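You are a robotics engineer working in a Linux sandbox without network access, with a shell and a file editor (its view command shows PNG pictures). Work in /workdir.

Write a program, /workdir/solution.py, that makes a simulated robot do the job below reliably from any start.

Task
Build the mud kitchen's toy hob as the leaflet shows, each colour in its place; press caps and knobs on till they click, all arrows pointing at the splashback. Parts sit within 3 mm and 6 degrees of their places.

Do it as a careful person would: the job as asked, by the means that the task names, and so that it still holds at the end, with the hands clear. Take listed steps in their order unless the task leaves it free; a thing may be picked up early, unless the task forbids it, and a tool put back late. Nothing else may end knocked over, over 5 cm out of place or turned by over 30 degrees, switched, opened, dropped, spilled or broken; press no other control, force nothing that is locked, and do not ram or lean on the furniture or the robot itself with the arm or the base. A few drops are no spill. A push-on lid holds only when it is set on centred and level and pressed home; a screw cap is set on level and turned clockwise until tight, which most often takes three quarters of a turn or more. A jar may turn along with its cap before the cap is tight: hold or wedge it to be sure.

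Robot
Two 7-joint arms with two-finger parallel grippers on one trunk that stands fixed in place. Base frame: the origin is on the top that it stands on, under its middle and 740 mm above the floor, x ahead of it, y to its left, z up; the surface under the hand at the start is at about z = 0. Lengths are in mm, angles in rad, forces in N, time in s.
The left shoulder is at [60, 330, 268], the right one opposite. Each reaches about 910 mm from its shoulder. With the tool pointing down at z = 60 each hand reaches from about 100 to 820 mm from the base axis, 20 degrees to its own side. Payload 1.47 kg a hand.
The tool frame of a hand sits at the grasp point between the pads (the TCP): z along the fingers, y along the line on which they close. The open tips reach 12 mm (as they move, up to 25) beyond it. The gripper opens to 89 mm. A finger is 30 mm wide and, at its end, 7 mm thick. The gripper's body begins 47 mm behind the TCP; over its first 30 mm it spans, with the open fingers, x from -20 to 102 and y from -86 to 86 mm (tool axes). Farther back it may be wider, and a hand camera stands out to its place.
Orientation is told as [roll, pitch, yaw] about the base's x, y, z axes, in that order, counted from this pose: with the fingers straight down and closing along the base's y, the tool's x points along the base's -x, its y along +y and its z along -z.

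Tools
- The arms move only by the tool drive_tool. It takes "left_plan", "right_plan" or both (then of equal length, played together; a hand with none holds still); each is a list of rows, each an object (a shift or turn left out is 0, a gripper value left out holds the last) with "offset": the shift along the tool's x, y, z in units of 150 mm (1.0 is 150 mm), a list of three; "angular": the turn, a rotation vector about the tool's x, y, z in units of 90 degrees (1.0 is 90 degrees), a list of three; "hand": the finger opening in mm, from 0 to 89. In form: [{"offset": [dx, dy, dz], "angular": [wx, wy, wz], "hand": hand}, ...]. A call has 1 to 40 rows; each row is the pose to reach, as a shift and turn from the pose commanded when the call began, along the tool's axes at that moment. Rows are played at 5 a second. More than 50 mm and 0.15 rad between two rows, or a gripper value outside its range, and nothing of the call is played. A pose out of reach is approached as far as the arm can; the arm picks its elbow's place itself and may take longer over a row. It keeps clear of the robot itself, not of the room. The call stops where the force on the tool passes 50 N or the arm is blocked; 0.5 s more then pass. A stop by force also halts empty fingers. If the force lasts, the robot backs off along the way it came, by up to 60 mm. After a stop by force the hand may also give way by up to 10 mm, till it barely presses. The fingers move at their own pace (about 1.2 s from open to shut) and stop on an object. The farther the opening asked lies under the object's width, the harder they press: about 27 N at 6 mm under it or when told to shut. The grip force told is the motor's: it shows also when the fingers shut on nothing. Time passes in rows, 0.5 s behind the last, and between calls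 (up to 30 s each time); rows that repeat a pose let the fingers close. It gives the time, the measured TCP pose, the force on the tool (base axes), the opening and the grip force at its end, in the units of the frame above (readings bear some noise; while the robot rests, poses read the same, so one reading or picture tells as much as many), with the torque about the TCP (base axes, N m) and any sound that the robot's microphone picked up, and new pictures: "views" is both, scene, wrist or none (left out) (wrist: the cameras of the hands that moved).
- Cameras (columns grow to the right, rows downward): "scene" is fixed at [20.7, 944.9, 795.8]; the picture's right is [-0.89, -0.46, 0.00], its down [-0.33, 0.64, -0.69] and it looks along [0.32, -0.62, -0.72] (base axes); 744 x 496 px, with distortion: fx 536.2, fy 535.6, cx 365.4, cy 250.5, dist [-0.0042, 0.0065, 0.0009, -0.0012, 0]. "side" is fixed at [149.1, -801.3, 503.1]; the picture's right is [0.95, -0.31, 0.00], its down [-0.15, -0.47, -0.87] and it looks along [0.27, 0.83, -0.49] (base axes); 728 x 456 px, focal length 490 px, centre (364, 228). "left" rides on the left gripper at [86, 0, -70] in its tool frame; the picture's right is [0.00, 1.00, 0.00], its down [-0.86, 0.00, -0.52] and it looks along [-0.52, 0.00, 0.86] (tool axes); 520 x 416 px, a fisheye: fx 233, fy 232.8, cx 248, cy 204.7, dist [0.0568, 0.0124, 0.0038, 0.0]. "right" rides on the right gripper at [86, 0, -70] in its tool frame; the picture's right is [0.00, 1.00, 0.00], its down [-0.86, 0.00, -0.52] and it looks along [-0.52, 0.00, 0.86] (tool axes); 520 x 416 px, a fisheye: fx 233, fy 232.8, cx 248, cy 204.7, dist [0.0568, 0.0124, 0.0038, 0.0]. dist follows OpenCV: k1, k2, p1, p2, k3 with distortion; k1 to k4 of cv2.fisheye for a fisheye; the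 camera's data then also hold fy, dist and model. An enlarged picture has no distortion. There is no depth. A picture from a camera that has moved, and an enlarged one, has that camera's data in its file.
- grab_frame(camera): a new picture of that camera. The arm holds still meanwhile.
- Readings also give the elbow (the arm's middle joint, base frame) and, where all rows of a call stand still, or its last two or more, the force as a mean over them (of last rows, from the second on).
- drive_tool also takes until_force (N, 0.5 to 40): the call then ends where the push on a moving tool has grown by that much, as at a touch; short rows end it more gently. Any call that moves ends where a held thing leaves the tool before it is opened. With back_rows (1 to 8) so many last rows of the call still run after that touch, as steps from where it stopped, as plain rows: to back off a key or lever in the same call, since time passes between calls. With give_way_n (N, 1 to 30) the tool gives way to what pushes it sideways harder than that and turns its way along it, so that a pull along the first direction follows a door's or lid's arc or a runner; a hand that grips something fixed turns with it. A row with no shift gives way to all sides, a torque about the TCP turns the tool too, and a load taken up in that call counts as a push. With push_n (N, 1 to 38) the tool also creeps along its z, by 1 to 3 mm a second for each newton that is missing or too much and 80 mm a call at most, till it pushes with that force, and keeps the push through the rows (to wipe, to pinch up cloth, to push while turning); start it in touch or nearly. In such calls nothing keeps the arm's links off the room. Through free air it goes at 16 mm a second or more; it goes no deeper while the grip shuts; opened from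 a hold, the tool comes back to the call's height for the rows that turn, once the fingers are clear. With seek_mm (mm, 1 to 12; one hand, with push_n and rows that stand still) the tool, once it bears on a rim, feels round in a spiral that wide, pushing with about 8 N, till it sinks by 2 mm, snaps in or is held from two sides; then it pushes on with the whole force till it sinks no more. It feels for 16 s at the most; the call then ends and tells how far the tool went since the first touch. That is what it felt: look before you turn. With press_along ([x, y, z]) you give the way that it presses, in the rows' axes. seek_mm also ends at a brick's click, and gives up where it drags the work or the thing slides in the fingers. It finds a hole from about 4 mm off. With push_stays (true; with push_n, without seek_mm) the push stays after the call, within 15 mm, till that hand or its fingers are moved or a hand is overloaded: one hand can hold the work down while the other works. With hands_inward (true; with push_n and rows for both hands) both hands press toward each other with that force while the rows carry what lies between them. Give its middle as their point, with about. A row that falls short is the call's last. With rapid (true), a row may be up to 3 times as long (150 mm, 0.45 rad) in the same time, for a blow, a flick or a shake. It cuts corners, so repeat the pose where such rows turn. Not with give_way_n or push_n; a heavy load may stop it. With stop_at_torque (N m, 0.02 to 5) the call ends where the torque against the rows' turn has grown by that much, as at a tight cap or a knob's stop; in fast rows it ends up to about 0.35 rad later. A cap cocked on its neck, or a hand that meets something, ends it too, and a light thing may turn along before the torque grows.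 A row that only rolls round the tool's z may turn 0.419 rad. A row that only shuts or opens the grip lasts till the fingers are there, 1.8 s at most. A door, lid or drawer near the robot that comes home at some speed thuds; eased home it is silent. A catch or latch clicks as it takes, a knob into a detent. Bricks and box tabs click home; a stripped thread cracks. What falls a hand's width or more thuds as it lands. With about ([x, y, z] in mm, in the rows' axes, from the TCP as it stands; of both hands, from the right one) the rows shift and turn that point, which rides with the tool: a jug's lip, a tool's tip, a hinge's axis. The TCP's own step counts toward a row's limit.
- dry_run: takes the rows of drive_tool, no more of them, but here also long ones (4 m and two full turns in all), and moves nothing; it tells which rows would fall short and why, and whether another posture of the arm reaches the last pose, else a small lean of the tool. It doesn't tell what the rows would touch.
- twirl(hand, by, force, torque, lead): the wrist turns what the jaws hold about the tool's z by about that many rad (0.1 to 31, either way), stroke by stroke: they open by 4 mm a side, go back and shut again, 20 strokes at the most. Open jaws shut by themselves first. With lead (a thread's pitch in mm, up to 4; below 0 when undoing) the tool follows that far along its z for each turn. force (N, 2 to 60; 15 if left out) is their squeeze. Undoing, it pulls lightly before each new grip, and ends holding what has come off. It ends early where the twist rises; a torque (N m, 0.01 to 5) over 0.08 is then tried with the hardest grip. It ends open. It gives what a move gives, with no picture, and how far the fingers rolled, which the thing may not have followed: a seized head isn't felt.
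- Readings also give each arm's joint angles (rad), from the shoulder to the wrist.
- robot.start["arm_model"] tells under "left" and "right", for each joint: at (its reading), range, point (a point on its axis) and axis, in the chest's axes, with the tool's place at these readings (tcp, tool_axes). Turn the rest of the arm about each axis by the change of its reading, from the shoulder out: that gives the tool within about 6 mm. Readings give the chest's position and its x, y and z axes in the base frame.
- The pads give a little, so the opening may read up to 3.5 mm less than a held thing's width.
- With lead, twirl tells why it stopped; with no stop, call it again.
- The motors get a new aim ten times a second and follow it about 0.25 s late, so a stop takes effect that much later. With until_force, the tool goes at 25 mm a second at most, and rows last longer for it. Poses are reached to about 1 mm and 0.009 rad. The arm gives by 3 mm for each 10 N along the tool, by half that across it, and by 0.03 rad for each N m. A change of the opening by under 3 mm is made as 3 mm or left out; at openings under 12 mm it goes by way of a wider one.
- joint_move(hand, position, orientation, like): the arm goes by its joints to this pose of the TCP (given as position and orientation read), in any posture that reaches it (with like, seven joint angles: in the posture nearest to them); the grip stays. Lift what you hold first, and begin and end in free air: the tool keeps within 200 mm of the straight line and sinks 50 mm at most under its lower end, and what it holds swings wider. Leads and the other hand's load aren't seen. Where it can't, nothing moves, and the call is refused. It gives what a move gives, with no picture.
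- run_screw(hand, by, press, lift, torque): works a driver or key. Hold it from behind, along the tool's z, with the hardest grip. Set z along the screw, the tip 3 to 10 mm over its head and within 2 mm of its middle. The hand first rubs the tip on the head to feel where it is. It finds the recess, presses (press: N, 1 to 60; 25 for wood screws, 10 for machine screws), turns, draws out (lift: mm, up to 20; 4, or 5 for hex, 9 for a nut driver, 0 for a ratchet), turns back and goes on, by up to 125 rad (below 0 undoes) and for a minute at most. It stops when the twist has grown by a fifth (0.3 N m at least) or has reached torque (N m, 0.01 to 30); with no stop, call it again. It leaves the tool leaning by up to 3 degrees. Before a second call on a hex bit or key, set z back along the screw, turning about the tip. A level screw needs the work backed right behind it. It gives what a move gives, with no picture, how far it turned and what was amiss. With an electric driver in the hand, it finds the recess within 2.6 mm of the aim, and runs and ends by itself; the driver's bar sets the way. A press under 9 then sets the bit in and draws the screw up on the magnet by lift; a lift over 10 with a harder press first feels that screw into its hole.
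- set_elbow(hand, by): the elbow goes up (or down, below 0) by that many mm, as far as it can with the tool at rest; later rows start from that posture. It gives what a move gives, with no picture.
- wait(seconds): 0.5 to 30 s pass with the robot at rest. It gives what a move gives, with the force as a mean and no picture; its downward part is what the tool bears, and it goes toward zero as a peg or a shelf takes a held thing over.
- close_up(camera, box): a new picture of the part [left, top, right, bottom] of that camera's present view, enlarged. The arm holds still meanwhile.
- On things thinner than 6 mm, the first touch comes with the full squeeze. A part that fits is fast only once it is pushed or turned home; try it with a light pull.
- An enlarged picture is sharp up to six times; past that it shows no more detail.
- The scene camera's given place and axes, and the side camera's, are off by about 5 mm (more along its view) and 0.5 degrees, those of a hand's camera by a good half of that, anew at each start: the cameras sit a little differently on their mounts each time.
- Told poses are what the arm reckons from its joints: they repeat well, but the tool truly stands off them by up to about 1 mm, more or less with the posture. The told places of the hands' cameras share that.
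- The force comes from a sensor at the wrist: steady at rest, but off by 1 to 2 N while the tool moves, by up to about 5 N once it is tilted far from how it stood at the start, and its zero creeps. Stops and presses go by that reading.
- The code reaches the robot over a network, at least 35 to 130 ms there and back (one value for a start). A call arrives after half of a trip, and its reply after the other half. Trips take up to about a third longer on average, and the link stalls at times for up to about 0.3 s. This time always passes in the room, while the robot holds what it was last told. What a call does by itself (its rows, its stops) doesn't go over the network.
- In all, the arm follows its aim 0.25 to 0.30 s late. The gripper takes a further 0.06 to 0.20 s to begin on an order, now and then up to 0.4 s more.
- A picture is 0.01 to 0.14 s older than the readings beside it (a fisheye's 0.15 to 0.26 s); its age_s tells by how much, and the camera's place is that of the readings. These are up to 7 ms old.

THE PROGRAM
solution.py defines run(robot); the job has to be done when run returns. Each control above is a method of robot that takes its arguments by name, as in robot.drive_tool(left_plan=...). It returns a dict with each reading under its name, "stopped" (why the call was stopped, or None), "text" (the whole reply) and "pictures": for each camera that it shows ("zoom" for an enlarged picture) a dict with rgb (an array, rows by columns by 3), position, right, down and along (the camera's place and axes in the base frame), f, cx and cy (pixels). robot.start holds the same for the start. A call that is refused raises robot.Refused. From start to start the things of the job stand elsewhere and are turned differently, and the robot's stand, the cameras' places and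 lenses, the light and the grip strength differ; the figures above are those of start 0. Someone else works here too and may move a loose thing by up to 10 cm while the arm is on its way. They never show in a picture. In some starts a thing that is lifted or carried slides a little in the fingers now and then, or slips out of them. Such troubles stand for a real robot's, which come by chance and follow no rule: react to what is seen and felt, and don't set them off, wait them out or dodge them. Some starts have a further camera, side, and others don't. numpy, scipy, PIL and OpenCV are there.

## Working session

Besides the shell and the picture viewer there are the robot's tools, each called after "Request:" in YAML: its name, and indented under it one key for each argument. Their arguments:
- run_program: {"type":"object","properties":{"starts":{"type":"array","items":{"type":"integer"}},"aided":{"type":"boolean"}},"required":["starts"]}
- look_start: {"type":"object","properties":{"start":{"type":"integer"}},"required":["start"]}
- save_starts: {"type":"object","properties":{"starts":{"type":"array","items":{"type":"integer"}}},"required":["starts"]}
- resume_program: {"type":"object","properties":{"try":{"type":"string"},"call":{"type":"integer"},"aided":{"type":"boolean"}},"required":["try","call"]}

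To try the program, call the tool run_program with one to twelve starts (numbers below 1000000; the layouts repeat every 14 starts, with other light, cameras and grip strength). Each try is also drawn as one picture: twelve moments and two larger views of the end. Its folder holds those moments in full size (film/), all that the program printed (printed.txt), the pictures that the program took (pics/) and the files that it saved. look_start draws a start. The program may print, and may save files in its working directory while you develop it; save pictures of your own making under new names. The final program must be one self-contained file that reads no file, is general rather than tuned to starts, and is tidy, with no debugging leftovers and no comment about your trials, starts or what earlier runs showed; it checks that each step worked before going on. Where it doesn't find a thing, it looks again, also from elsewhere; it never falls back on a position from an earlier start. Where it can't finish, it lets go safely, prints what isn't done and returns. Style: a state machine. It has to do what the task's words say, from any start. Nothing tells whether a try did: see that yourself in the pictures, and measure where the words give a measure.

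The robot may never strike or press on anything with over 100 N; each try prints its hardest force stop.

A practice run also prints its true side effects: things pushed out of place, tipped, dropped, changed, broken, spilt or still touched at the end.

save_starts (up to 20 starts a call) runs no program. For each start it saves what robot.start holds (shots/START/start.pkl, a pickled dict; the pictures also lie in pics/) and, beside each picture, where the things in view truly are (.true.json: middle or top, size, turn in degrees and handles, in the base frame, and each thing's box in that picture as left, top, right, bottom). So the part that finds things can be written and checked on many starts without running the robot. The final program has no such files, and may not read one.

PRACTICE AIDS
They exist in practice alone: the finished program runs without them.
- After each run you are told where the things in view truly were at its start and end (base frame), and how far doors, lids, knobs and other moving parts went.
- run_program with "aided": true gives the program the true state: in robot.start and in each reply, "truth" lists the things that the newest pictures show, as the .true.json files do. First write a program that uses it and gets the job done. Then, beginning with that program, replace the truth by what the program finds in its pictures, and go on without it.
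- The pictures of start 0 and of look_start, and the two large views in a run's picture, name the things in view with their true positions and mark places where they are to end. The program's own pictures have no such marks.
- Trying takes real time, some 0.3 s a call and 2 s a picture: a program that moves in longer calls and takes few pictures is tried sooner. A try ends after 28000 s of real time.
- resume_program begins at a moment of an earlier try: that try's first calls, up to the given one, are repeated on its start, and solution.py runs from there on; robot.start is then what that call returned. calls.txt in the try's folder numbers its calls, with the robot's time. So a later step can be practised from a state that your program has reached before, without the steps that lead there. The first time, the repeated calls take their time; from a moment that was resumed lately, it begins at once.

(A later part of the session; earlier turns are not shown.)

```bash
cd /workdir && cat dev/job.py
```

```text
from plan import *  # dev
# ---------------------------------------------------------------- the job

PARKED = np.radians((100, 90))          # azimuth and turn, toward the arm's own side
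TOURS = [(np.radians(azimuths), np.radians(turn)) for azimuths, turn in (
    ((100, 68, 35, 0, -32, -62), 90), ((84, 51, 17, -16, -47), -90), ((92, 60, 26, -8, -40), 0))]
ROUND_THE_BOARD = ((135, 0, 0, 190), (45, -70, 50, 150), (-45, 0, -70, 190), (-135, -70, -50, 150))
CLICK_TRAVEL, CLICK_ROCK = 2.0, 0.04    # how high and how tilted a cap or knob may rest on its catch
UNSEEN_SLIDE = 5.5                      # how far a part may have slid down in the fingers without it showing
PRESS_HOME, PRESS_LIMIT = 12.0, 43.0    # the push that follows a click, and the hardest one to get it
PATIENCE = 10                           # setbacks on one step before the job is given up


class Job:
    """The state machine. Each state is a method that returns the next one."""

    def __init__(self, robot):
        self.arms = [Arm(robot, side) for side in ("left", "right")]
        self.bench = Bench([arm.shoulder for arm in self.arms])
        self.steps = list(LEAFLET_STEPS)
        self.step = self.steps[0]   # the step whose part is in hand: the first, unless a corner is being cleared
        self.doubts = []            # what may not be done on steps that are behind
        self.dropped = set()        # the kinds of which a part has fallen
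        self.setbacks = self.misfits = self.presses = 0
        self.arm = None             # the arm at work; the other one is parked
        self.part = self.plan = None
        self.ruled_out = []         # plans that failed for this part
        self.spots_tried = []       # to set it down and take it anew
        self.origin = None          # where the part was taken from
        self.spot = None            # where it is to be set down, if not in its place
        self.held = None            # its pose in the tool's frame, while the fingers have it
        self.side_view = None       # a picture of its place from short of it
        self.target = None          # its place, as seen from just above
        self.viewpoints = []        # tool poses from which it is checked there

    def run(self):
        state = self.start
        while state:
            log('==', state.__name__)  # dbg
            state = state()

    # ------------------------------------------------------------ helpers

    @property
    def kind(self):
        return self.step.kind

    @property
    def place(self):
        return self.bench.board.pose @ self.step.pose

    @property
    def goal(self):
        return self.place if self.spot is None else self.spot

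    def above_goal(self, grip):
        """The tool's pose with the part a little above where it first touches."""
        lead_in = self.kind.entry - self.kind.seat if self.spot is None else 15
        return raised(self.goal @ self.plan.spin @ grip, lead_in + 10)

    def setback(self, trouble, state, weight=1):
        print(f"{self.kind.name}: {trouble}")
        log('!!!!', trouble)  # dbg
        self.setbacks += weight
        return state if self.setbacks <= PATIENCE else self.give_up

    def use(self, arm, azimuth, turn):
        """Parks the other arm, and brings this one round if it was parked or its elbow has strayed."""
        if self.arm not in (None, arm):
            self.arm.swing(*self.arm.outward * PARKED)
        if self.arm is not arm or abs(arm.read("joint angles")[2]) > 0.6:
            arm.swing(azimuth, turn)
        self.arm = arm

    def holding(self):
        return -4.5 < self.arm.read("finger_gap") - self.plan.width < 2.5

    def clicked(self):
        return any("snap" in sound for sound in self.arm.sounds)

    def study(self):
        """Pictures of the part, with an enlargement where it is small."""
        return self.arm.study(self.part.corners) if self.part.extent < 50 else [self.arm.look()]

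    def sight_place(self, views):
        """The step's place as these views show the board, or None if the board isn't there."""
        bench = self.bench
        hob, others = Thing(bench.hob, bench.board.pose), bench.others(bench.board)
        rating = refit(hob, [view for view in views if view.fisheye], others,
                       (10, 10, 1.5, 0.004, 0.004, 0.05), (20, 20, 1.5, 0.004, 0.004, 0.1))
        if rating < BORNE_OUT:
            log('board', rating, pp(hob.pose))  # dbg
            return None
        seen, mounted = Thing(BOARD, hob.pose), Body(hob.solids[len(BOARD.solids):], hob.pose)
        fit(seen, views, [mounted, *others], (1, 1, 1, 0.003, 0.003, 0.005), CLOSE_IN[2:])
        log('board', rating, pp(seen.pose), (seen.place - hob.place)[:2])  # dbg
        bench.board.pose = level(seen.pose, 0)
        place = seen.pose @ self.step.pose
        return level(place, place[2, 3])

    def let_go(self):
        """Opens the fingers a little, draws them off upward, and opens them for the camera to see."""
        self.part.pose, self.held = self.arm.pose @ self.held, None
        self.arm.set_gap(self.plan.opening)
        self.arm.move(raised(self.arm.aim, 25), 12)
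        self.arm.rise(40, self.plan.viewing_gap)

    # ------------------------------------------------------------ looking

    def start(self):
        for arm in self.arms:
            arm.move(over(arm.aim, 300), gap=OPEN)
            arm.unwind(*arm.outward * PARKED)
        return self.survey

    def tour(self, arm, azimuths, turn):
        self.use(arm, arm.outward * azimuths[0], arm.outward * turn)
        views = []
        for azimuth in azimuths:
            arm.swing(arm.outward * azimuth, arm.outward * turn)
            views.append(arm.look())
        arm.table = table_colour(views)
        for view in views:
            view.table = arm.table
        return views

    def calibrate(self, arm):
        azimuth, radius = arm.polar(self.bench.board.place)
        self.use(arm, azimuth, arm.outward * np.pi / 2)
        views = []
        for turn, out, aside, z in ROUND_THE_BOARD:
            distance = np.clip(radius + out, 280, 620)
            arm.travel(arm.station(azimuth + aside / distance, distance, z, arm.outward * np.radians(turn)), z)
            views.append(arm.look())
        arm.mount = calibrate(self.bench.board, views)
        log('mount', arm.side, arm.mount is not None and pp(arm.mount), pp(self.bench.board.pose))  # dbg
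        return arm.mount is not None

    def survey(self):
        """Looks the table over with both hands, and again from elsewhere while something is missing."""
        if self.arm:
            self.arm.move(backed(self.arm.aim, 40))
            self.arm.set_gap(OPEN)
        views = {arm: [] for arm in self.arms}
        for azimuths, turn in TOURS:
            for arm in sorted(self.arms, key=lambda arm: arm is not self.arm):
                views[arm] += self.tour(arm, azimuths, turn)
            everything = sum(views.values(), [])
            if not self.bench.find_board(everything):
                continue
            for arm in self.arms[::-1]:
                if arm.mount is None and not self.calibrate(arm):
                    return self.setback("the board isn't where it was seen", self.survey)
                for view in views[arm]:
                    view.pose = view.told @ arm.mount
            if self.bench.find_parts(everything, self.steps):
                break
        pickle.dump([(t.kind.name, t.pose) for t in (self.bench.board, self.bench.leaflet, *self.bench.loose) if t], open('found%d.pkl' % len(self.steps), 'wb'))  # dbg
        return self.clear_corner

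    # ------------------------------------------------------------ taking a part

    def grips(self, pose, part=None, for_good=False):
        return Grips(self.arms, Room(self.bench, part), self.kind, pose, for_good)

    def hemmed_in(self, part, coming):
        """Whether a loose part will be hard to take, and harder than now, once the coming one is on."""
        def cost(*extra):
            return Grips(self.arms, Room(self.bench, part, extra=extra), part.kind, part.pose, False).least_cost

        return (part.kind is not coming.kind and np.linalg.norm(coming.skin - part.place, axis=1).min() < 130
                and (later := cost(coming)) > 2.5 and later > cost() + 0.5)

    def clear_corner(self):
        """Moves a part of a later step to a free spot if this step would hem it in."""
        self.step = self.steps[0]
        if self.bench.board is None:
            return self.setback("the board doesn't show", self.survey, weight=6)
        coming = Thing(self.kind, self.place)
        for part in self.bench.loose:
            if self.setbacks < 4 and len(self.spots_tried) < 3 and self.hemmed_in(part, coming):
                self.part, self.step = part, next(step for step in self.steps if step.kind is part.kind)
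                log('#####', self.kind.name, pp(self.part.pose), 'cornered')  # dbg
                return self.choose_spot
        return self.choose_part

    def choose_part(self):
        """Shares out like parts among their places so that all are easy to bring there."""
        parts = [part for part in self.bench.loose if part.kind is self.kind]
        if not parts:
            return self.setback("not found", self.survey, weight=6)
        parts = [part for part in parts if tilt_of(part.pose) < FALLEN] or parts[:1]
        self.part, self.spot, self.ruled_out = parts[0], None, []
        if len(parts) > 1:
            takes = [self.grips(part.pose, part) for part in parts]
            places = [self.bench.board.pose @ step.pose for step in self.steps if step.kind is self.kind]
            costs = [[take.cost_to(give) + apart(part.pose, place) / 1000 for take, part in zip(takes, parts)]
                     for place in places[:len(parts)] for give in [self.grips(place, for_good=True)]]
            self.part = parts[linear_sum_assignment(costs)[1][0]]
        log('#####', self.kind.name, pp(self.part.pose))  # dbg
        return self.inspect if self.kind in self.dropped or tilt_of(self.part.pose) > 0.1 else self.approach

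    def inspect(self):
        """Looks at a part that may have fallen from three sides, to tell how it lies."""
        part, room, views = self.part, Room(self.bench), []
        arm = min(self.arms, key=lambda arm: abs(arm.polar(part.middle)[1] - STATION_RADIUS))
        azimuth, radius = arm.polar(part.middle)
        self.use(arm, azimuth, -1.9)
        for turn in (-1.9, 0, 1.9):
            tool = arm.station(azimuth, np.clip(radius, 260, 600), part.middle[2] + 110, turn)
            z = room.travel_height(arm, arm.aim, tool, [hand_body(OPEN)])
            if z is not None and room.elbow_room(hand_body(OPEN), tool) > 5 and arm.travel(tool, z, OPEN):
                views.append(self.study()[-1])
        if views and not self.bench.make_out(part, views):
            return self.miss_part
        return self.choose_spot if tilt_of(part.pose) > FALLEN else self.approach

    def lifted(self, tool):
        """The tool's pose with the part free of the table or its holder, or straight off a peg or slot."""
        foot = self.part.bottom
        return backed(tool, 20) if foot < 15 else raised(tool, max(self.kind.entry + 10 - foot, 20))

    def carrying_height(self, start, end, held):
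        bodies = [hand_body(self.plan.width), Body(self.kind.solids, held)]
        return Room(self.bench, self.part).travel_height(self.plan.arm, start, end, bodies, stay_up=True)

    def way_in(self):
        """The height at which the empty hand gets to the part, if the whole plan can be played."""
        plan = self.plan
        arm, take, give = plan.arm, self.part.pose @ plan.grip, self.above_goal(plan.grip)
        hover, lifted = backed(take, HOVER), self.lifted(take)
        carrying = self.carrying_height(lifted, give, inverse(plan.grip))
        if carrying is None:
            return None
        self.use(arm, arm.polar(hover[:3, 3])[0], arm.turn_at(hover))
        empty = Room(self.bench).travel_height(arm, arm.aim, hover, [hand_body(plan.viewing_gap)])
        if empty is not None and arm.reaches(
                [*arm.route(arm.aim, hover, empty), take],
                [lifted, *arm.route(lifted, over(give, carrying), carrying), self.goal @ plan.spin @ plan.grip]):
            return empty
        return None

    def approach(self):
        part = self.part
        if tilt_of(part.pose) > FALLEN:
            options = [] if self.spot is None else tumbles(self.arms, Room(self.bench, part), part, self.spot)
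        else:
            options = self.grips(part.pose, part).plans_to(self.grips(self.goal, part, self.spot is None))
        for _ in range(40):
            options = [plan for plan in options if not any(map(plan.resembles, self.ruled_out))]
            if not options:
                break
            change_of_arms = 1.5 if self.ruled_out else 0.4
            self.plan = min(options, key=lambda plan: plan.cost + change_of_arms * (plan.arm is not self.arm))
            z = self.way_in()
            if z is not None:
                take = self.part.pose @ self.plan.grip
                log('plan', self.arm.side, 'lean', np.degrees(lean_of(take)), 'turns', np.degrees(self.arm.turn_at(take)), np.degrees(self.arm.turn_at(self.goal @ self.plan.spin @ self.plan.grip)), self.plan.cost, len(self.ruled_out))  # dbg
                if self.arm.travel(backed(take, HOVER), z, self.plan.viewing_gap):
                    return self.sight_part
                self.ruled_out.append(self.plan)
                return self.setback("the hand didn't get there", self.survey)
            self.ruled_out.append(self.plan)
        return self.choose_spot

    def choose_spot(self):
        """Finds a free spot where a part that no one grip brings to its place can be set down and taken anew."""
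        part = self.part
        spots = [spot for spot in self.bench.free_spots(part) if all(apart(spot, tried) > 50 for tried in self.spots_tried)]
        spots = spots[:150:7] if len(spots) > 40 else spots
        if tilt_of(part.pose) > FALLEN:
            room = Room(self.bench, part)
            costs = [min((plan.cost for plan in tumbles(self.arms, room, part, spot)), default=NO_WAY) for spot in spots]
        else:
            take, give = self.grips(part.pose, part), self.grips(self.place, part, for_good=True)
            costs = [take.cost_to(between) + between.cost_to(give)
                     for between in (self.grips(spot, part) for spot in spots)]
        if min(costs, default=NO_WAY) >= NO_WAY or len(self.spots_tried) >= 4:
            self.spots_tried = []
            return self.setback("no way to bring it to its place", self.survey, weight=4)
        self.spot, self.ruled_out = spots[np.argmin(costs)], []
        self.spots_tried.append(self.spot)
        log('spot', min(costs), pp(self.spot))  # dbg
        return self.approach

    def sight_part(self):
        part, before = self.part, self.part.pose
        views, guesses = self.study(), [Thing(self.kind, before)]
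        if self.kind is KNOB and tilt_of(before) < 0.1:
            pose = read_arrow(part, views[1:])
            guesses += [Thing(KNOB, pose @ flat(0, 0, 0, turn)) for turn in EITHER_WAY]
        sigmas = np.array([ON_TABLE] * 2 if part.place[2] == self.kind.rest else [AS_SEEN, ANYHOW])
        sigmas[:, 5] *= not self.kind.is_round
        ratings = [refit(guess, views, self.bench.others(part), *sigmas) for guess in guesses]
        rating, part.pose = max(ratings), guesses[np.argmax(ratings)].pose
        log('look', rating, pp(part.pose), pp(inverse(before) @ part.pose))  # dbg
        if rating < BORNE_OUT:
            return self.miss_part
        self.bench.note(part)
        change = inverse(before) @ part.pose
        if np.linalg.norm(change[:3, 3]) > 5 or np.linalg.norm(rotvec_of(change)) > 0.15:
            return self.setback("it lies otherwise than it was seen", self.approach)
        return self.grasp

    def shows_unmoved(self, part):
        rating = fit(Body(part.solids, part.pose), [self.arm.look()], self.bench.others(part), AS_SEEN, CLOSE_IN)
        log('gripped', rating)  # dbg
        return rating > BORNE_OUT

    def miss_part(self):
        self.bench.blanks.append(self.part.middle)
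        return self.setback("not where it was seen", self.survey)

    def grasp(self):
        arm, part, plan = self.arm, self.part, self.plan
        take = part.pose @ plan.grip
        arm.move(backed(take, 45), 8, plan.opening)
        arm.move(take, 5, until_force=8)
        if np.linalg.norm(arm.pose[:3, 3] - take[:3, 3]) < 3:
            arm.set_gap(max(plan.width - 10, 0))
            if self.holding() and (part.extent < 50 or self.shows_unmoved(part)):
                self.held, self.origin = inverse(arm.pose) @ part.pose, part.pose
                self.bench.loose.remove(part)
                return self.lift
            arm.set_gap(np.clip(arm.read("finger_gap") + 2 * FINGER_ROOM, plan.opening, OPEN))
        arm.move(backed(take, HOVER), 12)
        self.ruled_out.append(self.plan)
        return self.setback("the fingers didn't get round it", self.approach)

    # ------------------------------------------------------------ putting it on

    def carry_over(self, tool):
        """Carries the part, clear of all that is on the table, till the tool is over a pose."""
        z = self.carrying_height(self.arm.aim, tool, self.held) or STATION_HEIGHT
        return self.arm.travel(over(tool, z), z)

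    def look_past_part(self):
        view = self.arm.look()
        view.hand.append(Body(self.kind.solids, self.arm.pose @ self.held))
        return view

    def mishap(self, trouble):
        """What follows a move with the part that ended early."""
        if not self.holding():
            return self.lose_part
        self.arm.rise(30)
        return self.setback(trouble, self.find_board)

    def lift(self):
        squeeze = self.arm.read("finger_force")
        if not self.arm.move(self.lifted(self.arm.aim), 5):
            return self.mishap("it doesn't come up")
        if self.holding() and self.arm.read("finger_force") < squeeze / 2:
            return self.setback("the grip has gone slack", self.set_down)
        return self.bring if self.spot is None else self.carry_to_spot

    def bring(self):
        """Stops short of the place, where the part doesn't hide it, and looks at the board."""
        inward = self.bench.board.place - self.place[:3, 3]
        short = flat(*45 * unit(inward[:2])) @ self.above_goal(inverse(self.held))
        if not (self.carry_over(short) and self.holding()):
            return self.mishap("something is in the way")
        self.side_view = self.look_past_part()
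        if self.sight_place([self.side_view]) is None:
            return self.setback("the board isn't where it was seen", self.find_board)
        above = self.above_goal(inverse(self.held))
        if not (self.carry_over(above) and self.arm.move(above, 5, until_force=8) and self.holding()):
            return self.mishap("something is in the way")
        return self.line_up

    def lose_part(self):
        self.held = None
        self.dropped.add(self.kind)
        return self.setback("it slipped out of the fingers", self.survey)

    def find_board(self):
        """Looks for the board from higher up, with the part still in the fingers."""
        arm = self.arm
        azimuth, radius = arm.polar(arm.aim[:3, 3])
        views = []
        for turn in SIGNS:
            arm.travel(arm.station(azimuth, np.clip(radius, 300, 550), 230, np.clip(arm.turn_at(arm.aim), -1.5, 1.5) + 0.8 * turn), 230)
            views.append(self.look_past_part())
        if not self.holding():
            return self.lose_part
        return self.bring if self.bench.find_board(views) else self.setback("the board doesn't show", self.put_back)

    def line_up(self):
        """Sees how the part lies in the fingers and where its place is, in the same pictures."""
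        arm, part = self.arm, self.part
        part.pose = arm.pose @ self.held
        views = arm.study(np.vstack([part.corners, self.place[:3, 3]])) if part.extent < 50 else [arm.look()]
        axes = flat(*part.place, heading_of(arm.pose))
        before = part.pose  # dbg
        rating = refit(part, views, self.bench.others(), (3, 1, 1.5, 0.005, 0.03, 0.005),
                       (10, 1, 8, 0.01, 0.3, 0.01), axes)
        log('in hand', rating, pp(inverse(axes) @ part.pose @ inverse(before) @ axes))  # dbg
        if rating < BORNE_OUT:
            return self.setback("it doesn't show in the fingers", self.put_back)
        self.held = inverse(arm.pose) @ part.pose
        for view in views:
            view.hand.append(part)
        self.target = self.sight_place([self.side_view, *views])
        if self.target is None:
            return self.setback("the board isn't where it was seen", self.find_board)
        if apart(self.target, part.pose) > 6 or tilt_of(part.pose) > 0.05:
            return self.setback("it isn't level over its place", self.bring)
        return self.seat

    def seat(self):
        """Lowers the part by touch, and feels round for the hole where it lands on a rim."""
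        arm, kind = self.arm, self.kind
        home = self.target @ self.plan.spin @ inverse(self.held)
        fingertips = Body(gripper_solids(self.plan.width), home).bottom
        rest = home[2, 3] + max(CLICK_TRAVEL * kind.clicks, self.target[2, 3] - fingertips)

        def lower(force):
            arm.move(raised(arm.aim, rest - 5 - arm.aim[2, 3]), 2, until_force=force)
            log('touch', pp(inverse(self.target @ self.plan.spin) @ arm.pose @ self.held))  # dbg
            return arm.pose[2, 3] - rest

        arm.sounds.clear()
        arm.move(raised(home, kind.entry - kind.seat + 3), 5)
        proud = lower(5)
        for shift in kind.shuffles:
            if proud > 2.5:
                arm.rise(1.5)
                if shift:
                    arm.move(flat(*shift * self.target[:2, 0]) @ arm.aim, 1.2, until_force=3)
                proud = lower(8)
        if proud > UNSEEN_SLIDE and self.holding():
            arm.seek()
            proud = lower(5)
        if not self.holding():
            return self.lose_part
        if proud < UNSEEN_SLIDE + 1:
            return self.release
        self.misfits += 1
        arm.move(raised(arm.aim, kind.entry - kind.seat), 5)
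        return self.setback("it doesn't go down", self.bring if self.misfits % 3 else self.put_back)

    def release(self):
        self.let_go()
        above = self.arm.aim
        sides = (flat(*way * above[:3, 1]) @ above for way in (-50, 50))
        self.viewpoints = [above, min(sides, key=lambda tool: apart(tool, self.bench.board.pose))]
        return self.check

    def check(self):
        """Looks from two places whether the part sits as it should."""
        part, kind, views = self.part, self.kind, []
        for tool in self.viewpoints:
            self.arm.move(tool, gap=self.plan.viewing_gap)
            views += self.study()
        spin = 0.1 * (not kind.is_round)
        part.pose = raised(self.target @ self.plan.spin, CLICK_TRAVEL / 2 * kind.clicks)
        rating = refit(part, views, self.bench.others(), (2, 2, 3, 0.02, 0.02, spin), (10, 10, 10, 0.2, 0.2, 3 * spin),
                       reaches=CLOSE_IN[1:])
        for view in views:
            view.hand.append(part)
        place = self.sight_place(views)
        if place is None or rating < BORNE_OUT:
            return self.setback("it doesn't show in its place", self.survey)
        off = inverse(place) @ part.pose
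        log('check', rating, pp(off))  # dbg
        askew = 0 if kind.is_round else min(abs(wrap(yaw_of(off) - spin)) for spin in kind.spins)
        proud, tilt = off[2, 3] - CLICK_TRAVEL / 2 * kind.clicks, tilt_of(off) - CLICK_ROCK * kind.clicks
        if apart(place, part.pose) > 3 or abs(proud) > 3.5 or max(askew, tilt) > np.radians(4.5):
            if self.presses or kind.clicks and self.clicked():
                self.doubts.append(f"a {kind.name} may not sit true")
                return self.next_step
            self.bench.loose.append(part)
            self.ruled_out = []
            return self.setback("it doesn't sit true", self.approach)
        if kind.clicks and self.presses < (1 if self.clicked() else 2):
            return self.press
        if kind.clicks and not self.clicked():
            self.doubts.append(f"a {kind.name} wasn't heard to click")
        return self.next_step

    def press(self):
        """Presses on the part with the shut fingers, harder and harder, till it clicks."""
        arm, looking = self.arm, self.viewpoints[0]
        top = carry(self.part.pose, (0, 0, self.kind.height))
        tool = min((fingertips_on(top, heading_of(looking), lean) for lean in LEANS),
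                   key=lambda tool: abs(lean_of(tool)) + (arm.strain(tool) > 0.9))
        self.presses += 1
        arm.move(looking, gap=0)
        arm.set_gap(0)
        arm.move(raised(tool, 8), 12)
        resting = np.array(arm.read("contact_force"))
        arm.move(raised(tool, -6), 2, until_force=4)
        touch = arm.aim
        for _ in range(16):
            force = arm.read("contact_force") - resting
            if force[2] > (PRESS_HOME if self.clicked() else PRESS_LIMIT):
                break
            arm.bear(frame((*0.15 * force[:2], -np.clip((PRESS_LIMIT - force[2]) / 3, 1, 4))) @ arm.aim)
        log('pressed', self.clicked(), force, arm.pose[2, 3] - touch[2, 3])  # dbg
        arm.bear(raised(touch, 10))
        arm.move(looking)
        arm.set_gap(self.plan.viewing_gap)
        return self.check

    def next_step(self):
        self.bench.mount(self.steps.pop(0))
        self.setbacks = self.misfits = self.presses = 0
        self.spots_tried = []
        return self.clear_corner if self.steps else self.finish

    # ------------------------------------------------------------ putting it down

    def put_back(self):
        self.spot = self.origin @ inverse(self.plan.spin)
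        return self.carry_to_spot

    def carry_to_spot(self):
        self.carry_over(self.above_goal(inverse(self.held)))
        return self.set_down if self.holding() else self.lose_part

    def set_down(self):
        arm, part = self.arm, self.part
        part.pose = arm.pose @ self.held
        arm.move(raised(arm.aim, -part.bottom - 6), 3, until_force=5)
        if not self.holding():
            return self.lose_part
        self.let_go()
        self.bench.loose.append(part)
        self.spot, self.ruled_out = None, []
        if self.setbacks > PATIENCE:
            return self.finish
        if self.step is not self.steps[0]:
            return self.clear_corner
        if tilt_of(self.origin) > FALLEN:
            part.pose = raised(part.pose, -part.bottom)
            return self.inspect
        return self.approach

    def give_up(self):
        return self.finish if self.held is None else self.put_back

    def finish(self):
        if self.arm:
            self.arm.swing(*self.arm.outward * PARKED)
        missing = Counter(step.kind.name for step in self.steps)
        left = self.doubts + [f"{count} x {name} not on" for name, count in missing.items()]
        print("Not done: " + "; ".join(left) + "." if left else "The hob is built.")
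        return None


def run(robot):
    Job(robot).run()
```

```bash
cd /workdir && cat dev/arm.py dev/plan.py
```

```text
from find import *  # dev
# ---------------------------------------------------------------- an arm

OPEN = 89.0
ROW_SHIFT, ROW_TURN = 45.0, 0.135
INNER_RADIUS = ((1.0, 1.5), (270, 190))     # how far routes keep off the arm's column, by azimuth toward the mast
STATION_RADIUS, STATION_HEIGHT = 400.0, 280.0
SWING_RANGE = np.radians((-62, 110))        # azimuths of the stations, toward the arm's own side
TOOL_AT_REST = np.diag([-1.0, 1.0, -1.0])


def tool_pose(position, heading, lean=0.0):
    """Fingers down, the camera's side toward heading, the wrist leaning that way by lean."""
    return flat(*position, heading) @ frame(rotvec=(0, lean, 0)) @ np.diag([1, -1, -1, 1])


def heading_of(tool):
    return np.arctan2(tool[0, 1], -tool[1, 1])


def lean_of(tool):
    return np.arcsin(-tool[2, 0])


def backed(tool, by):
    """The tool drawn back along its fingers till it is so much higher."""
    return tool @ flat(0, 0, by / tool[2, 2])


def rows_between(start, end, shift):
    """Poses on the straight way to end, at most shift apart."""
    way = inverse(start) @ end
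    offset, turn = way[:3, 3], rotvec_of(way)
    count = int(np.ceil(max(np.linalg.norm(offset) / shift, np.linalg.norm(turn) / ROW_TURN, 1)))
    return [start @ frame(offset * k / count, turn * k / count) for k in range(1, count + 1)]


class Arm:
    """One arm with its gripper and camera. Its turn is the tool's heading less the arm's azimuth."""

    def __init__(self, robot, side):
        self.robot, self.side, self.reading = robot, side, robot.start
        self.shoulder = np.add(robot.start["chest position"], robot.start["arm_model"][side]["point"][0])
        self.outward = np.sign(self.shoulder[1])
        self.aim = self.pose
        self.mount = None                   # how its camera sits off its told place
        self.table = PAINTS["table"]        # the colour that its camera gives the table
        self.sounds = []

    def call(self, control, **arguments):
        """Runs a control of the robot and tells whether it was played to its end."""
        try:
            self.reading = getattr(self.robot, control)(**arguments)
        except self.robot.Refused as refusal:
            log('refused', control, refusal)  # dbg
            return False
        self.sounds.append(str(self.reading.get("heard", "")))
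        return not self.reading["stopped"]

    def read(self, name):
        return self.reading[f"{self.side}_{name}"]

    @property
    def pose(self):
        pose = frame(self.read("position"))
        pose[:3, :3] = Rotation.from_euler("xyz", self.read("orientation")).as_matrix() @ TOOL_AT_REST
        return pose

    def polar(self, point):
        dx, dy = point[:2] - self.shoulder[:2]
        return np.arctan2(dy, dx), np.hypot(dx, dy)

    def turn_at(self, tool):
        return wrap(heading_of(tool) - self.polar(tool[:3, 3])[0])

    def station(self, azimuth, radius, z, turn):
        x, y = self.shoulder[:2] + radius * np.array([np.cos(azimuth), np.sin(azimuth)])
        return tool_pose((x, y, z), azimuth + turn)

    def strain(self, tool):
        """0 for an easy pose, 1 at the limit of the arm's reach, of its wrist's turn or of the room by a column."""
        wrist, *knuckles = carry(tool, ((0, 0, -270), (0, -40, -50), (0, 40, -50)))
        azimuth, radius = self.polar(wrist)
        columns = self.shoulder[:2] * np.array([(1, 1), (1, -1)])
        to_columns = min(np.linalg.norm(knuckle[:2] - columns, axis=1).min() for knuckle in knuckles)
        return max(0, (np.linalg.norm(wrist - self.shoulder) - 600) / 90, (250 - radius) / 60,
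                   (320 - np.linalg.norm(wrist[:2] - columns[1])) / 100, (150 - to_columns) / 40,
                   (abs(wrap(heading_of(tool) - azimuth)) - 1.6) / 1.0, (abs(azimuth) - 1.7) / 0.5)

    def route(self, start, end, z):
        """Poses from start back up to z, across in front of the column, and down along the fingers to end."""
        tops = [backed(pose, max(z - pose[2, 3], 0)) for pose in (start, end)]
        (from_azimuth, from_radius), (to_azimuth, to_radius) = (self.polar(top[:3, 3]) for top in tops)
        share = np.linspace(0, 1, 400)
        sweep = np.clip(abs(to_azimuth - from_azimuth), 1e-3, 2.2)
        straight = np.sin(sweep) / (np.sin((1 - share) * sweep) / from_radius + np.sin(share * sweep) / to_radius)
        azimuth = from_azimuth + (to_azimuth - from_azimuth) * share
        inner = np.minimum.reduce([from_radius + 600 * share, to_radius + 600 * (1 - share),
                                   np.interp(-self.outward * azimuth, *INNER_RADIUS)])
        radius = np.maximum(straight, inner)
        height, turn, lean = np.linspace(*((top[2, 3], self.turn_at(top), lean_of(top)) for top in tops), len(share)).T
        path = np.column_stack([self.shoulder[0] + radius * np.cos(azimuth),
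                                self.shoulder[1] + radius * np.sin(azimuth), height, azimuth + turn, lean])
        steps = np.abs(np.diff(path, axis=0))
        effort = np.maximum(np.linalg.norm(steps[:, :3], axis=1) / ROW_SHIFT,
                            np.linalg.norm(steps[:, 3:], axis=1) / ROW_TURN)
        effort = np.concatenate([[0], np.cumsum(effort + 1e-6)])
        marks = np.linspace(0, effort[-1], int(effort[-1]) + 2)
        across = [tool_pose(row[:3], *row[3:]) for row in
                  np.column_stack([np.interp(marks, effort, column) for column in path.T])]
        up, down = rows_between(start, across[0], 25), rows_between(across[-1], end, 25)
        return [*up, across[0], *across[1:], across[-1], *down]

    def plan(self, poses, gap=None):
        ways = [inverse(self.aim) @ pose for pose in poses]
        return {self.side + "_plan": [
            {"offset": (way[:3, 3] / 150).tolist(), "angular": (rotvec_of(way) / (np.pi / 2)).tolist(),
             **({} if gap is None else {"hand": float(gap)})} for way in ways]}

    def reaches(self, *legs):
        """Whether the arm could follow these lists of poses, one after the other."""
        rows = 40 // len(legs)
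        poses = [pose for leg in legs for pose in leg[::-int(np.ceil(len(leg) / rows))][::-1]]
        return "fall short" not in self.robot.dry_run(**self.plan(poses))["text"]

    def drive(self, poses, gap=None, **options):
        """Moves through the poses and tells whether it reached the last."""
        poses = list(poses)
        while poses:
            ways = [inverse(self.aim) @ pose for pose in poses[:40]]
            count = next((k for k, way in enumerate(ways) if np.linalg.norm(rotvec_of(way)) > 2.9), len(ways))
            played = self.call("drive_tool", **self.plan(poses[:count], gap), **options)
            self.aim, poses = poses[count - 1], poses[count:]
            miss = inverse(self.aim) @ self.pose
            if not played or np.linalg.norm(miss[:3, 3]) > 4 or np.linalg.norm(rotvec_of(miss)) > 0.04:
                self.aim = self.pose
                return False
            self.aim = self.aim @ frame(0.25 * miss[:3, 3], 0.25 * rotvec_of(miss))
        return True

    def travel(self, end, z, gap=None):
        return self.drive([*self.route(self.aim, end, z), end], gap)

    def move(self, end, shift=25, gap=None, **options):
        return self.drive([*rows_between(self.aim, end, shift), end], gap, **options)

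    def bear(self, aim):
        """Takes a new aim while it presses on something, where the tool stays behind its aim."""
        played = self.call("drive_tool", **self.plan(rows_between(self.aim, aim, 6) + [aim]))
        self.aim = aim if played else self.pose

    def seek(self):
        """Feels round for the hole under a held part and lets the part sink in."""
        self.call("drive_tool", **self.plan([self.aim] * 3), push_n=6, seek_mm=4, press_along=(-self.aim[2, :3]).tolist())
        self.aim = self.pose

    def rise(self, by, gap=None):
        return self.move(raised(self.aim, by), gap=gap)

    def set_gap(self, gap):
        self.drive([self.aim], gap)

    def unwind(self, azimuth, turn):
        """Goes by the joints to a high station, into the posture with the elbow up."""
        tool = self.station(azimuth, STATION_RADIUS, STATION_HEIGHT, turn)
        like = (-self.outward * azimuth, -0.3, 0, 2.2, 0, 1.25, self.outward * turn)
        angles = Rotation.from_matrix(tool[:3, :3] @ TOOL_AT_REST).as_euler("xyz")
        played = self.call("joint_move", hand=self.side, position=tool[:3, 3].tolist(),
                           orientation=angles.tolist(), like=[float(q) for q in like])
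        self.aim = self.pose
        if not played:
            self.travel(tool, STATION_HEIGHT)

    def swing(self, azimuth, turn):
        """Draws the hand up and in, and swings round to a high station."""
        start, radius = self.polar(self.aim[:3, 3])
        start, azimuth = self.outward * np.clip(self.outward * np.array([start, azimuth]), *SWING_RANGE)
        if self.aim[2, 3] < STATION_HEIGHT - 20 or abs(radius - STATION_RADIUS) > 60:
            self.travel(self.station(start, STATION_RADIUS, STATION_HEIGHT, self.turn_at(self.aim)), STATION_HEIGHT)
        for stop in np.linspace(start, azimuth, int(abs(azimuth - start) / 1.7) + 2)[1:]:
            self.unwind(stop, turn)

    def view_of(self, picture):
        hand = Body(gripper_solids(self.read("finger_gap"), 1.5), self.pose)
        return View(picture, self.mount, [hand], self.table)

    def look(self):
        return self.view_of(self.robot.grab_frame(camera=self.side)["pictures"][self.side])

    def study(self, points):
        """A picture and an enlargement of the part of it that shows the points."""
        view = self.look()
        pixels = view.project(points)
        middle, half = (pixels.min(0) + pixels.max(0)) / 2, max(np.ptp(pixels, axis=0).max() / 2 + 10, 45)
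        half = min(half, view.size.min() / 2)
        middle = np.clip(middle, half, view.size - half)
        box = [int(edge) for edge in (*(middle - half), *(middle + half))]
        return [view, self.view_of(self.robot.close_up(camera=self.side, box=box)["pictures"]["zoom"])]
from arm import *  # dev
# ---------------------------------------------------------------- planning

LEANS = np.radians([0, 12, -12, 24, -24])
FAR_LEANS = np.radians([36, -36, -48])      # only to fetch a part out of a corner
TUMBLE_LEANS = np.radians([-66, -55, -45, -35, -20, 0, 24, 35, 42])
FALLEN = 1.0            # the tilt from which a part has to be righted before it is taken to its place
FINGER_ROOM = 6.0       # each finger stands this far off a part before and after the grip
NO_WAY = 100.0          # the cost of a move for which there is no plan
HOVER = 75.0            # how far above its grip the hand looks at a part


def grip_on(hold, turn, lean):
    """The tool's pose in a part's frame, with the fingers' lowest corner as deep as it may go."""
    low, high = hold.faces
    corner = min(15, 0.4 * (high - low) / max(abs(np.tan(lean)), 1e-3))
    way = np.sign(lean)
    tip = tip_length(hold.width - 1)
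    return flat(0, 0, 0, turn) @ tool_pose((way * corner, 0, low), 0, lean) @ flat(-15 * way, 0, -tip)


def pinch(point, heading, lean, width, ground):
    """The tool's pose with a point between the pads' ends, as near their middle as the ground allows."""
    below = point[2] - ground - 2.5 - 6 * np.cos(lean)
    inset = np.clip(below / max(abs(np.sin(lean)), 1e-3), 3, 15)
    tool = tool_pose(point, heading, lean) @ flat((inset - 15) * np.sign(lean), 0, 6 - tip_length(width - 1))
    return raised(tool, max(inset * abs(np.sin(lean)) - below, 0))


def fingertips_on(point, heading, lean):
    """The tool's pose with the end of the shut fingers on a point."""
    return tool_pose(point, heading, lean) @ flat(-15 * np.sign(lean), 0, -tip_length(0))


def hand_body(gap):
    return Body(gripper_solids(gap) + wrist_solids(), np.eye(4))


class Room:
    """What the hand has to keep clear of: low things to pass over and tall ones to pass by."""

    def __init__(self, bench, *but, extra=()):
        bodies = [*bench.others(*but), *extra]
        tall = (bench.leaflet, bench.trunk)
        self.low = np.concatenate([body.skin for body in bodies if body not in tall])
        self.points = np.concatenate([body.skin for body in bodies])

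    @staticmethod
    def clearance(bodies, tool, points):
        """bodies are given in the tool's frame."""
        near = points[np.linalg.norm(points[:, :2] - tool[:2, 3], axis=1) < 200]
        return min(solid.distance(local) for body in bodies
                   for local in [carry(inverse(tool @ body.pose), near)] for solid in body.solids)

    def elbow_room(self, hand, tool):
        """How far the hand keeps from all that stands higher than its lowest corner."""
        floor = carry(tool, hand.corners)[:, 2].min() - 1
        return self.clearance([hand], tool, self.points[self.points[:, 2] > floor]) if floor > 0 else 0.0

    def easiest(self, arm, hand, tools):
        """Of a dict of tool poses, the best (cost, key) in each sector of the wrist's turn."""
        best = {}
        for key, tool in tools.items():
            strain = max(arm.strain(tool), arm.strain(backed(tool, HOVER)))
            space = self.elbow_room(hand, tool) if strain < 1 else 0
            if space > 0.5:
                turn = arm.turn_at(tool)
                cost = (strain ** 2 + 0.1 * abs(turn) + 6 / (min(space, 20) + 1)
                        + 2.5 * abs(lean_of(tool)) + 10 * abs(tool[2, 1]))
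                best[round(turn)] = min((cost, key), best.get(round(turn), (np.inf, 0)))
        return list(best.values())

    def passes(self, bodies, route):
        """Whether the bodies keep clear on a route. Near its ends they may be as close to things as they are there."""
        corners = np.concatenate([body.corners for body in bodies])
        spaces = [self.clearance(bodies, tool, self.points[self.points[:, 2] > carry(tool, corners)[:, 2].min() - 1])
                  for tool in route]
        return all(space > min(4, *(spaces[end] - 0.5 + np.linalg.norm((tool - route[end])[:3, 3]) / 20
                                    for end in (0, -1))) for space, tool in zip(spaces, route))

    def travel_height(self, arm, start, end, bodies, stay_up=False):
        """The lowest height at which the bodies get across untouched, to end or to stay over it, or None."""
        corners = np.concatenate([body.corners for body in bodies])
        offsets = np.concatenate([corners @ pose[:3, :3].T for pose in (start, end)])
        offsets = offsets[offsets[:, 2] < 45]
        track = np.array([pose[:2, 3] for pose in arm.route(start, end, 0)])
        near = cKDTree(track).query(self.low[:, :2])[0] < np.linalg.norm(offsets[:, :2], axis=1).max() + 30
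        lowest = self.low[near, 2].max(initial=0) + 15 - offsets[:, 2].min()
        for z in np.arange(lowest, 300, 40):
            if self.passes(bodies, [start, *arm.route(start, over(end, z) if stay_up else end, z)]):
                return z
        return None


@dataclass
class Plan:
    arm: Arm
    width: float            # of the part between the pads
    grip: np.ndarray        # the tool in the frame of the part as it lies
    spin: np.ndarray        # how the part is to be turned from its goal's pose
    cost: float

    @property
    def opening(self):
        return self.width + 2 * FINGER_ROOM

    @property
    def viewing_gap(self):
        """An opening at which the camera sees the part between the fingers."""
        return max(self.opening, 60.0)

    def resembles(self, other):
        ends = ((self.grip, other.grip), (self.spin @ self.grip, other.spin @ other.grip))
        return self.arm is other.arm and self.width == other.width and all(
            abs(lean_of(mine) - lean_of(its)) < 0.1 and abs(wrap(heading_of(mine) - heading_of(its))) < 0.4
            for mine, its in ends)


class Grips:
    """All the ways in which the arms could hold a part at one pose."""

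    def __init__(self, arms, room, kind, pose, for_good):
        self.ways = []
        for hold in kind.holds:
            hand = hand_body(hold.width + 2 * FINGER_ROOM)
            for lean, turn in product((*LEANS, *FAR_LEANS), hold.turns):
                grip = grip_on(hold, turn, lean)
                tools = {spin: pose @ flat(0, 0, 0, spin) @ grip for spin in kind.spins
                         if hold.steady and lean in LEANS or not for_good}
                self.ways += [(arm, hold, grip, room.easiest(arm, hand, tools)) for arm in arms]

    @property
    def least_cost(self):
        return min((cost for *_, spins in self.ways for cost, _ in spins), default=NO_WAY)

    def plans_to(self, goal):
        return [Plan(arm, hold.width, flat(0, 0, 0, before) @ grip, flat(0, 0, 0, after - before), first + second)
                for (arm, hold, grip, takes), (*_, gives) in zip(self.ways, goal.ways)
                for (first, before), (second, after) in product(takes, gives)]

    def cost_to(self, goal):
        return min((plan.cost for plan in self.plans_to(goal)), default=NO_WAY)


def tumbles(arms, room, part, spot):
    """Plans that turn a fallen part about the line between the pads and set it down on a spot.

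    It then drops onto its foot or, if it lay upside down, comes to lie on its side.
    Where there is no room for that, it is first moved to the spot as it lies.
    """
    plans = []
    wanted, tolerance = (np.pi / 2, 0.1) if tilt_of(part.pose) > 2.5 else (0, 0.6)
    for hold, first, second in product(part.kind.holds, TUMBLE_LEANS, TUMBLE_LEANS):
        hand, point = hand_body(hold.width + 2 * FINGER_ROOM), carry(part.pose, (0, 0, np.mean(hold.faces)))
        takes, risks = {}, {}
        for turn in np.add.outer(hold.turns, part.kind.spins).flat:
            x, y, z = (part.pose @ flat(0, 0, 0, turn))[:3, 1]
            take = pinch(point, np.arctan2(-x, y), first, hold.width, part.bottom)
            miss = abs(tilt_of(tool_pose((0, 0, 0), 0, second) @ inverse(take) @ part.pose) - wanted)
            if abs(z) < 0.1 and (miss < tolerance or first == second):
                takes[turn], risks[turn] = take, 5 * miss if miss < tolerance else 12
        for arm in arms:
            for cost, turn in room.easiest(arm, hand, takes):
                grip, tool = inverse(part.pose) @ takes[turn], tool_pose(spot[:3, 3], 0, second)
                bottom = min(Body(hand.solids, tool).bottom - 2, Body(part.solids, tool @ inverse(grip)).bottom)
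                gives = {heading: raised(tool_pose(spot[:3, 3], heading, second), -bottom) for heading in ANY_WAY[::3]}
                plans += [Plan(arm, hold.width, grip, inverse(spot) @ gives[heading] @ inverse(grip),
                               cost + more + risks[turn]) for more, heading in room.easiest(arm, hand, gives)]
    return plans
```

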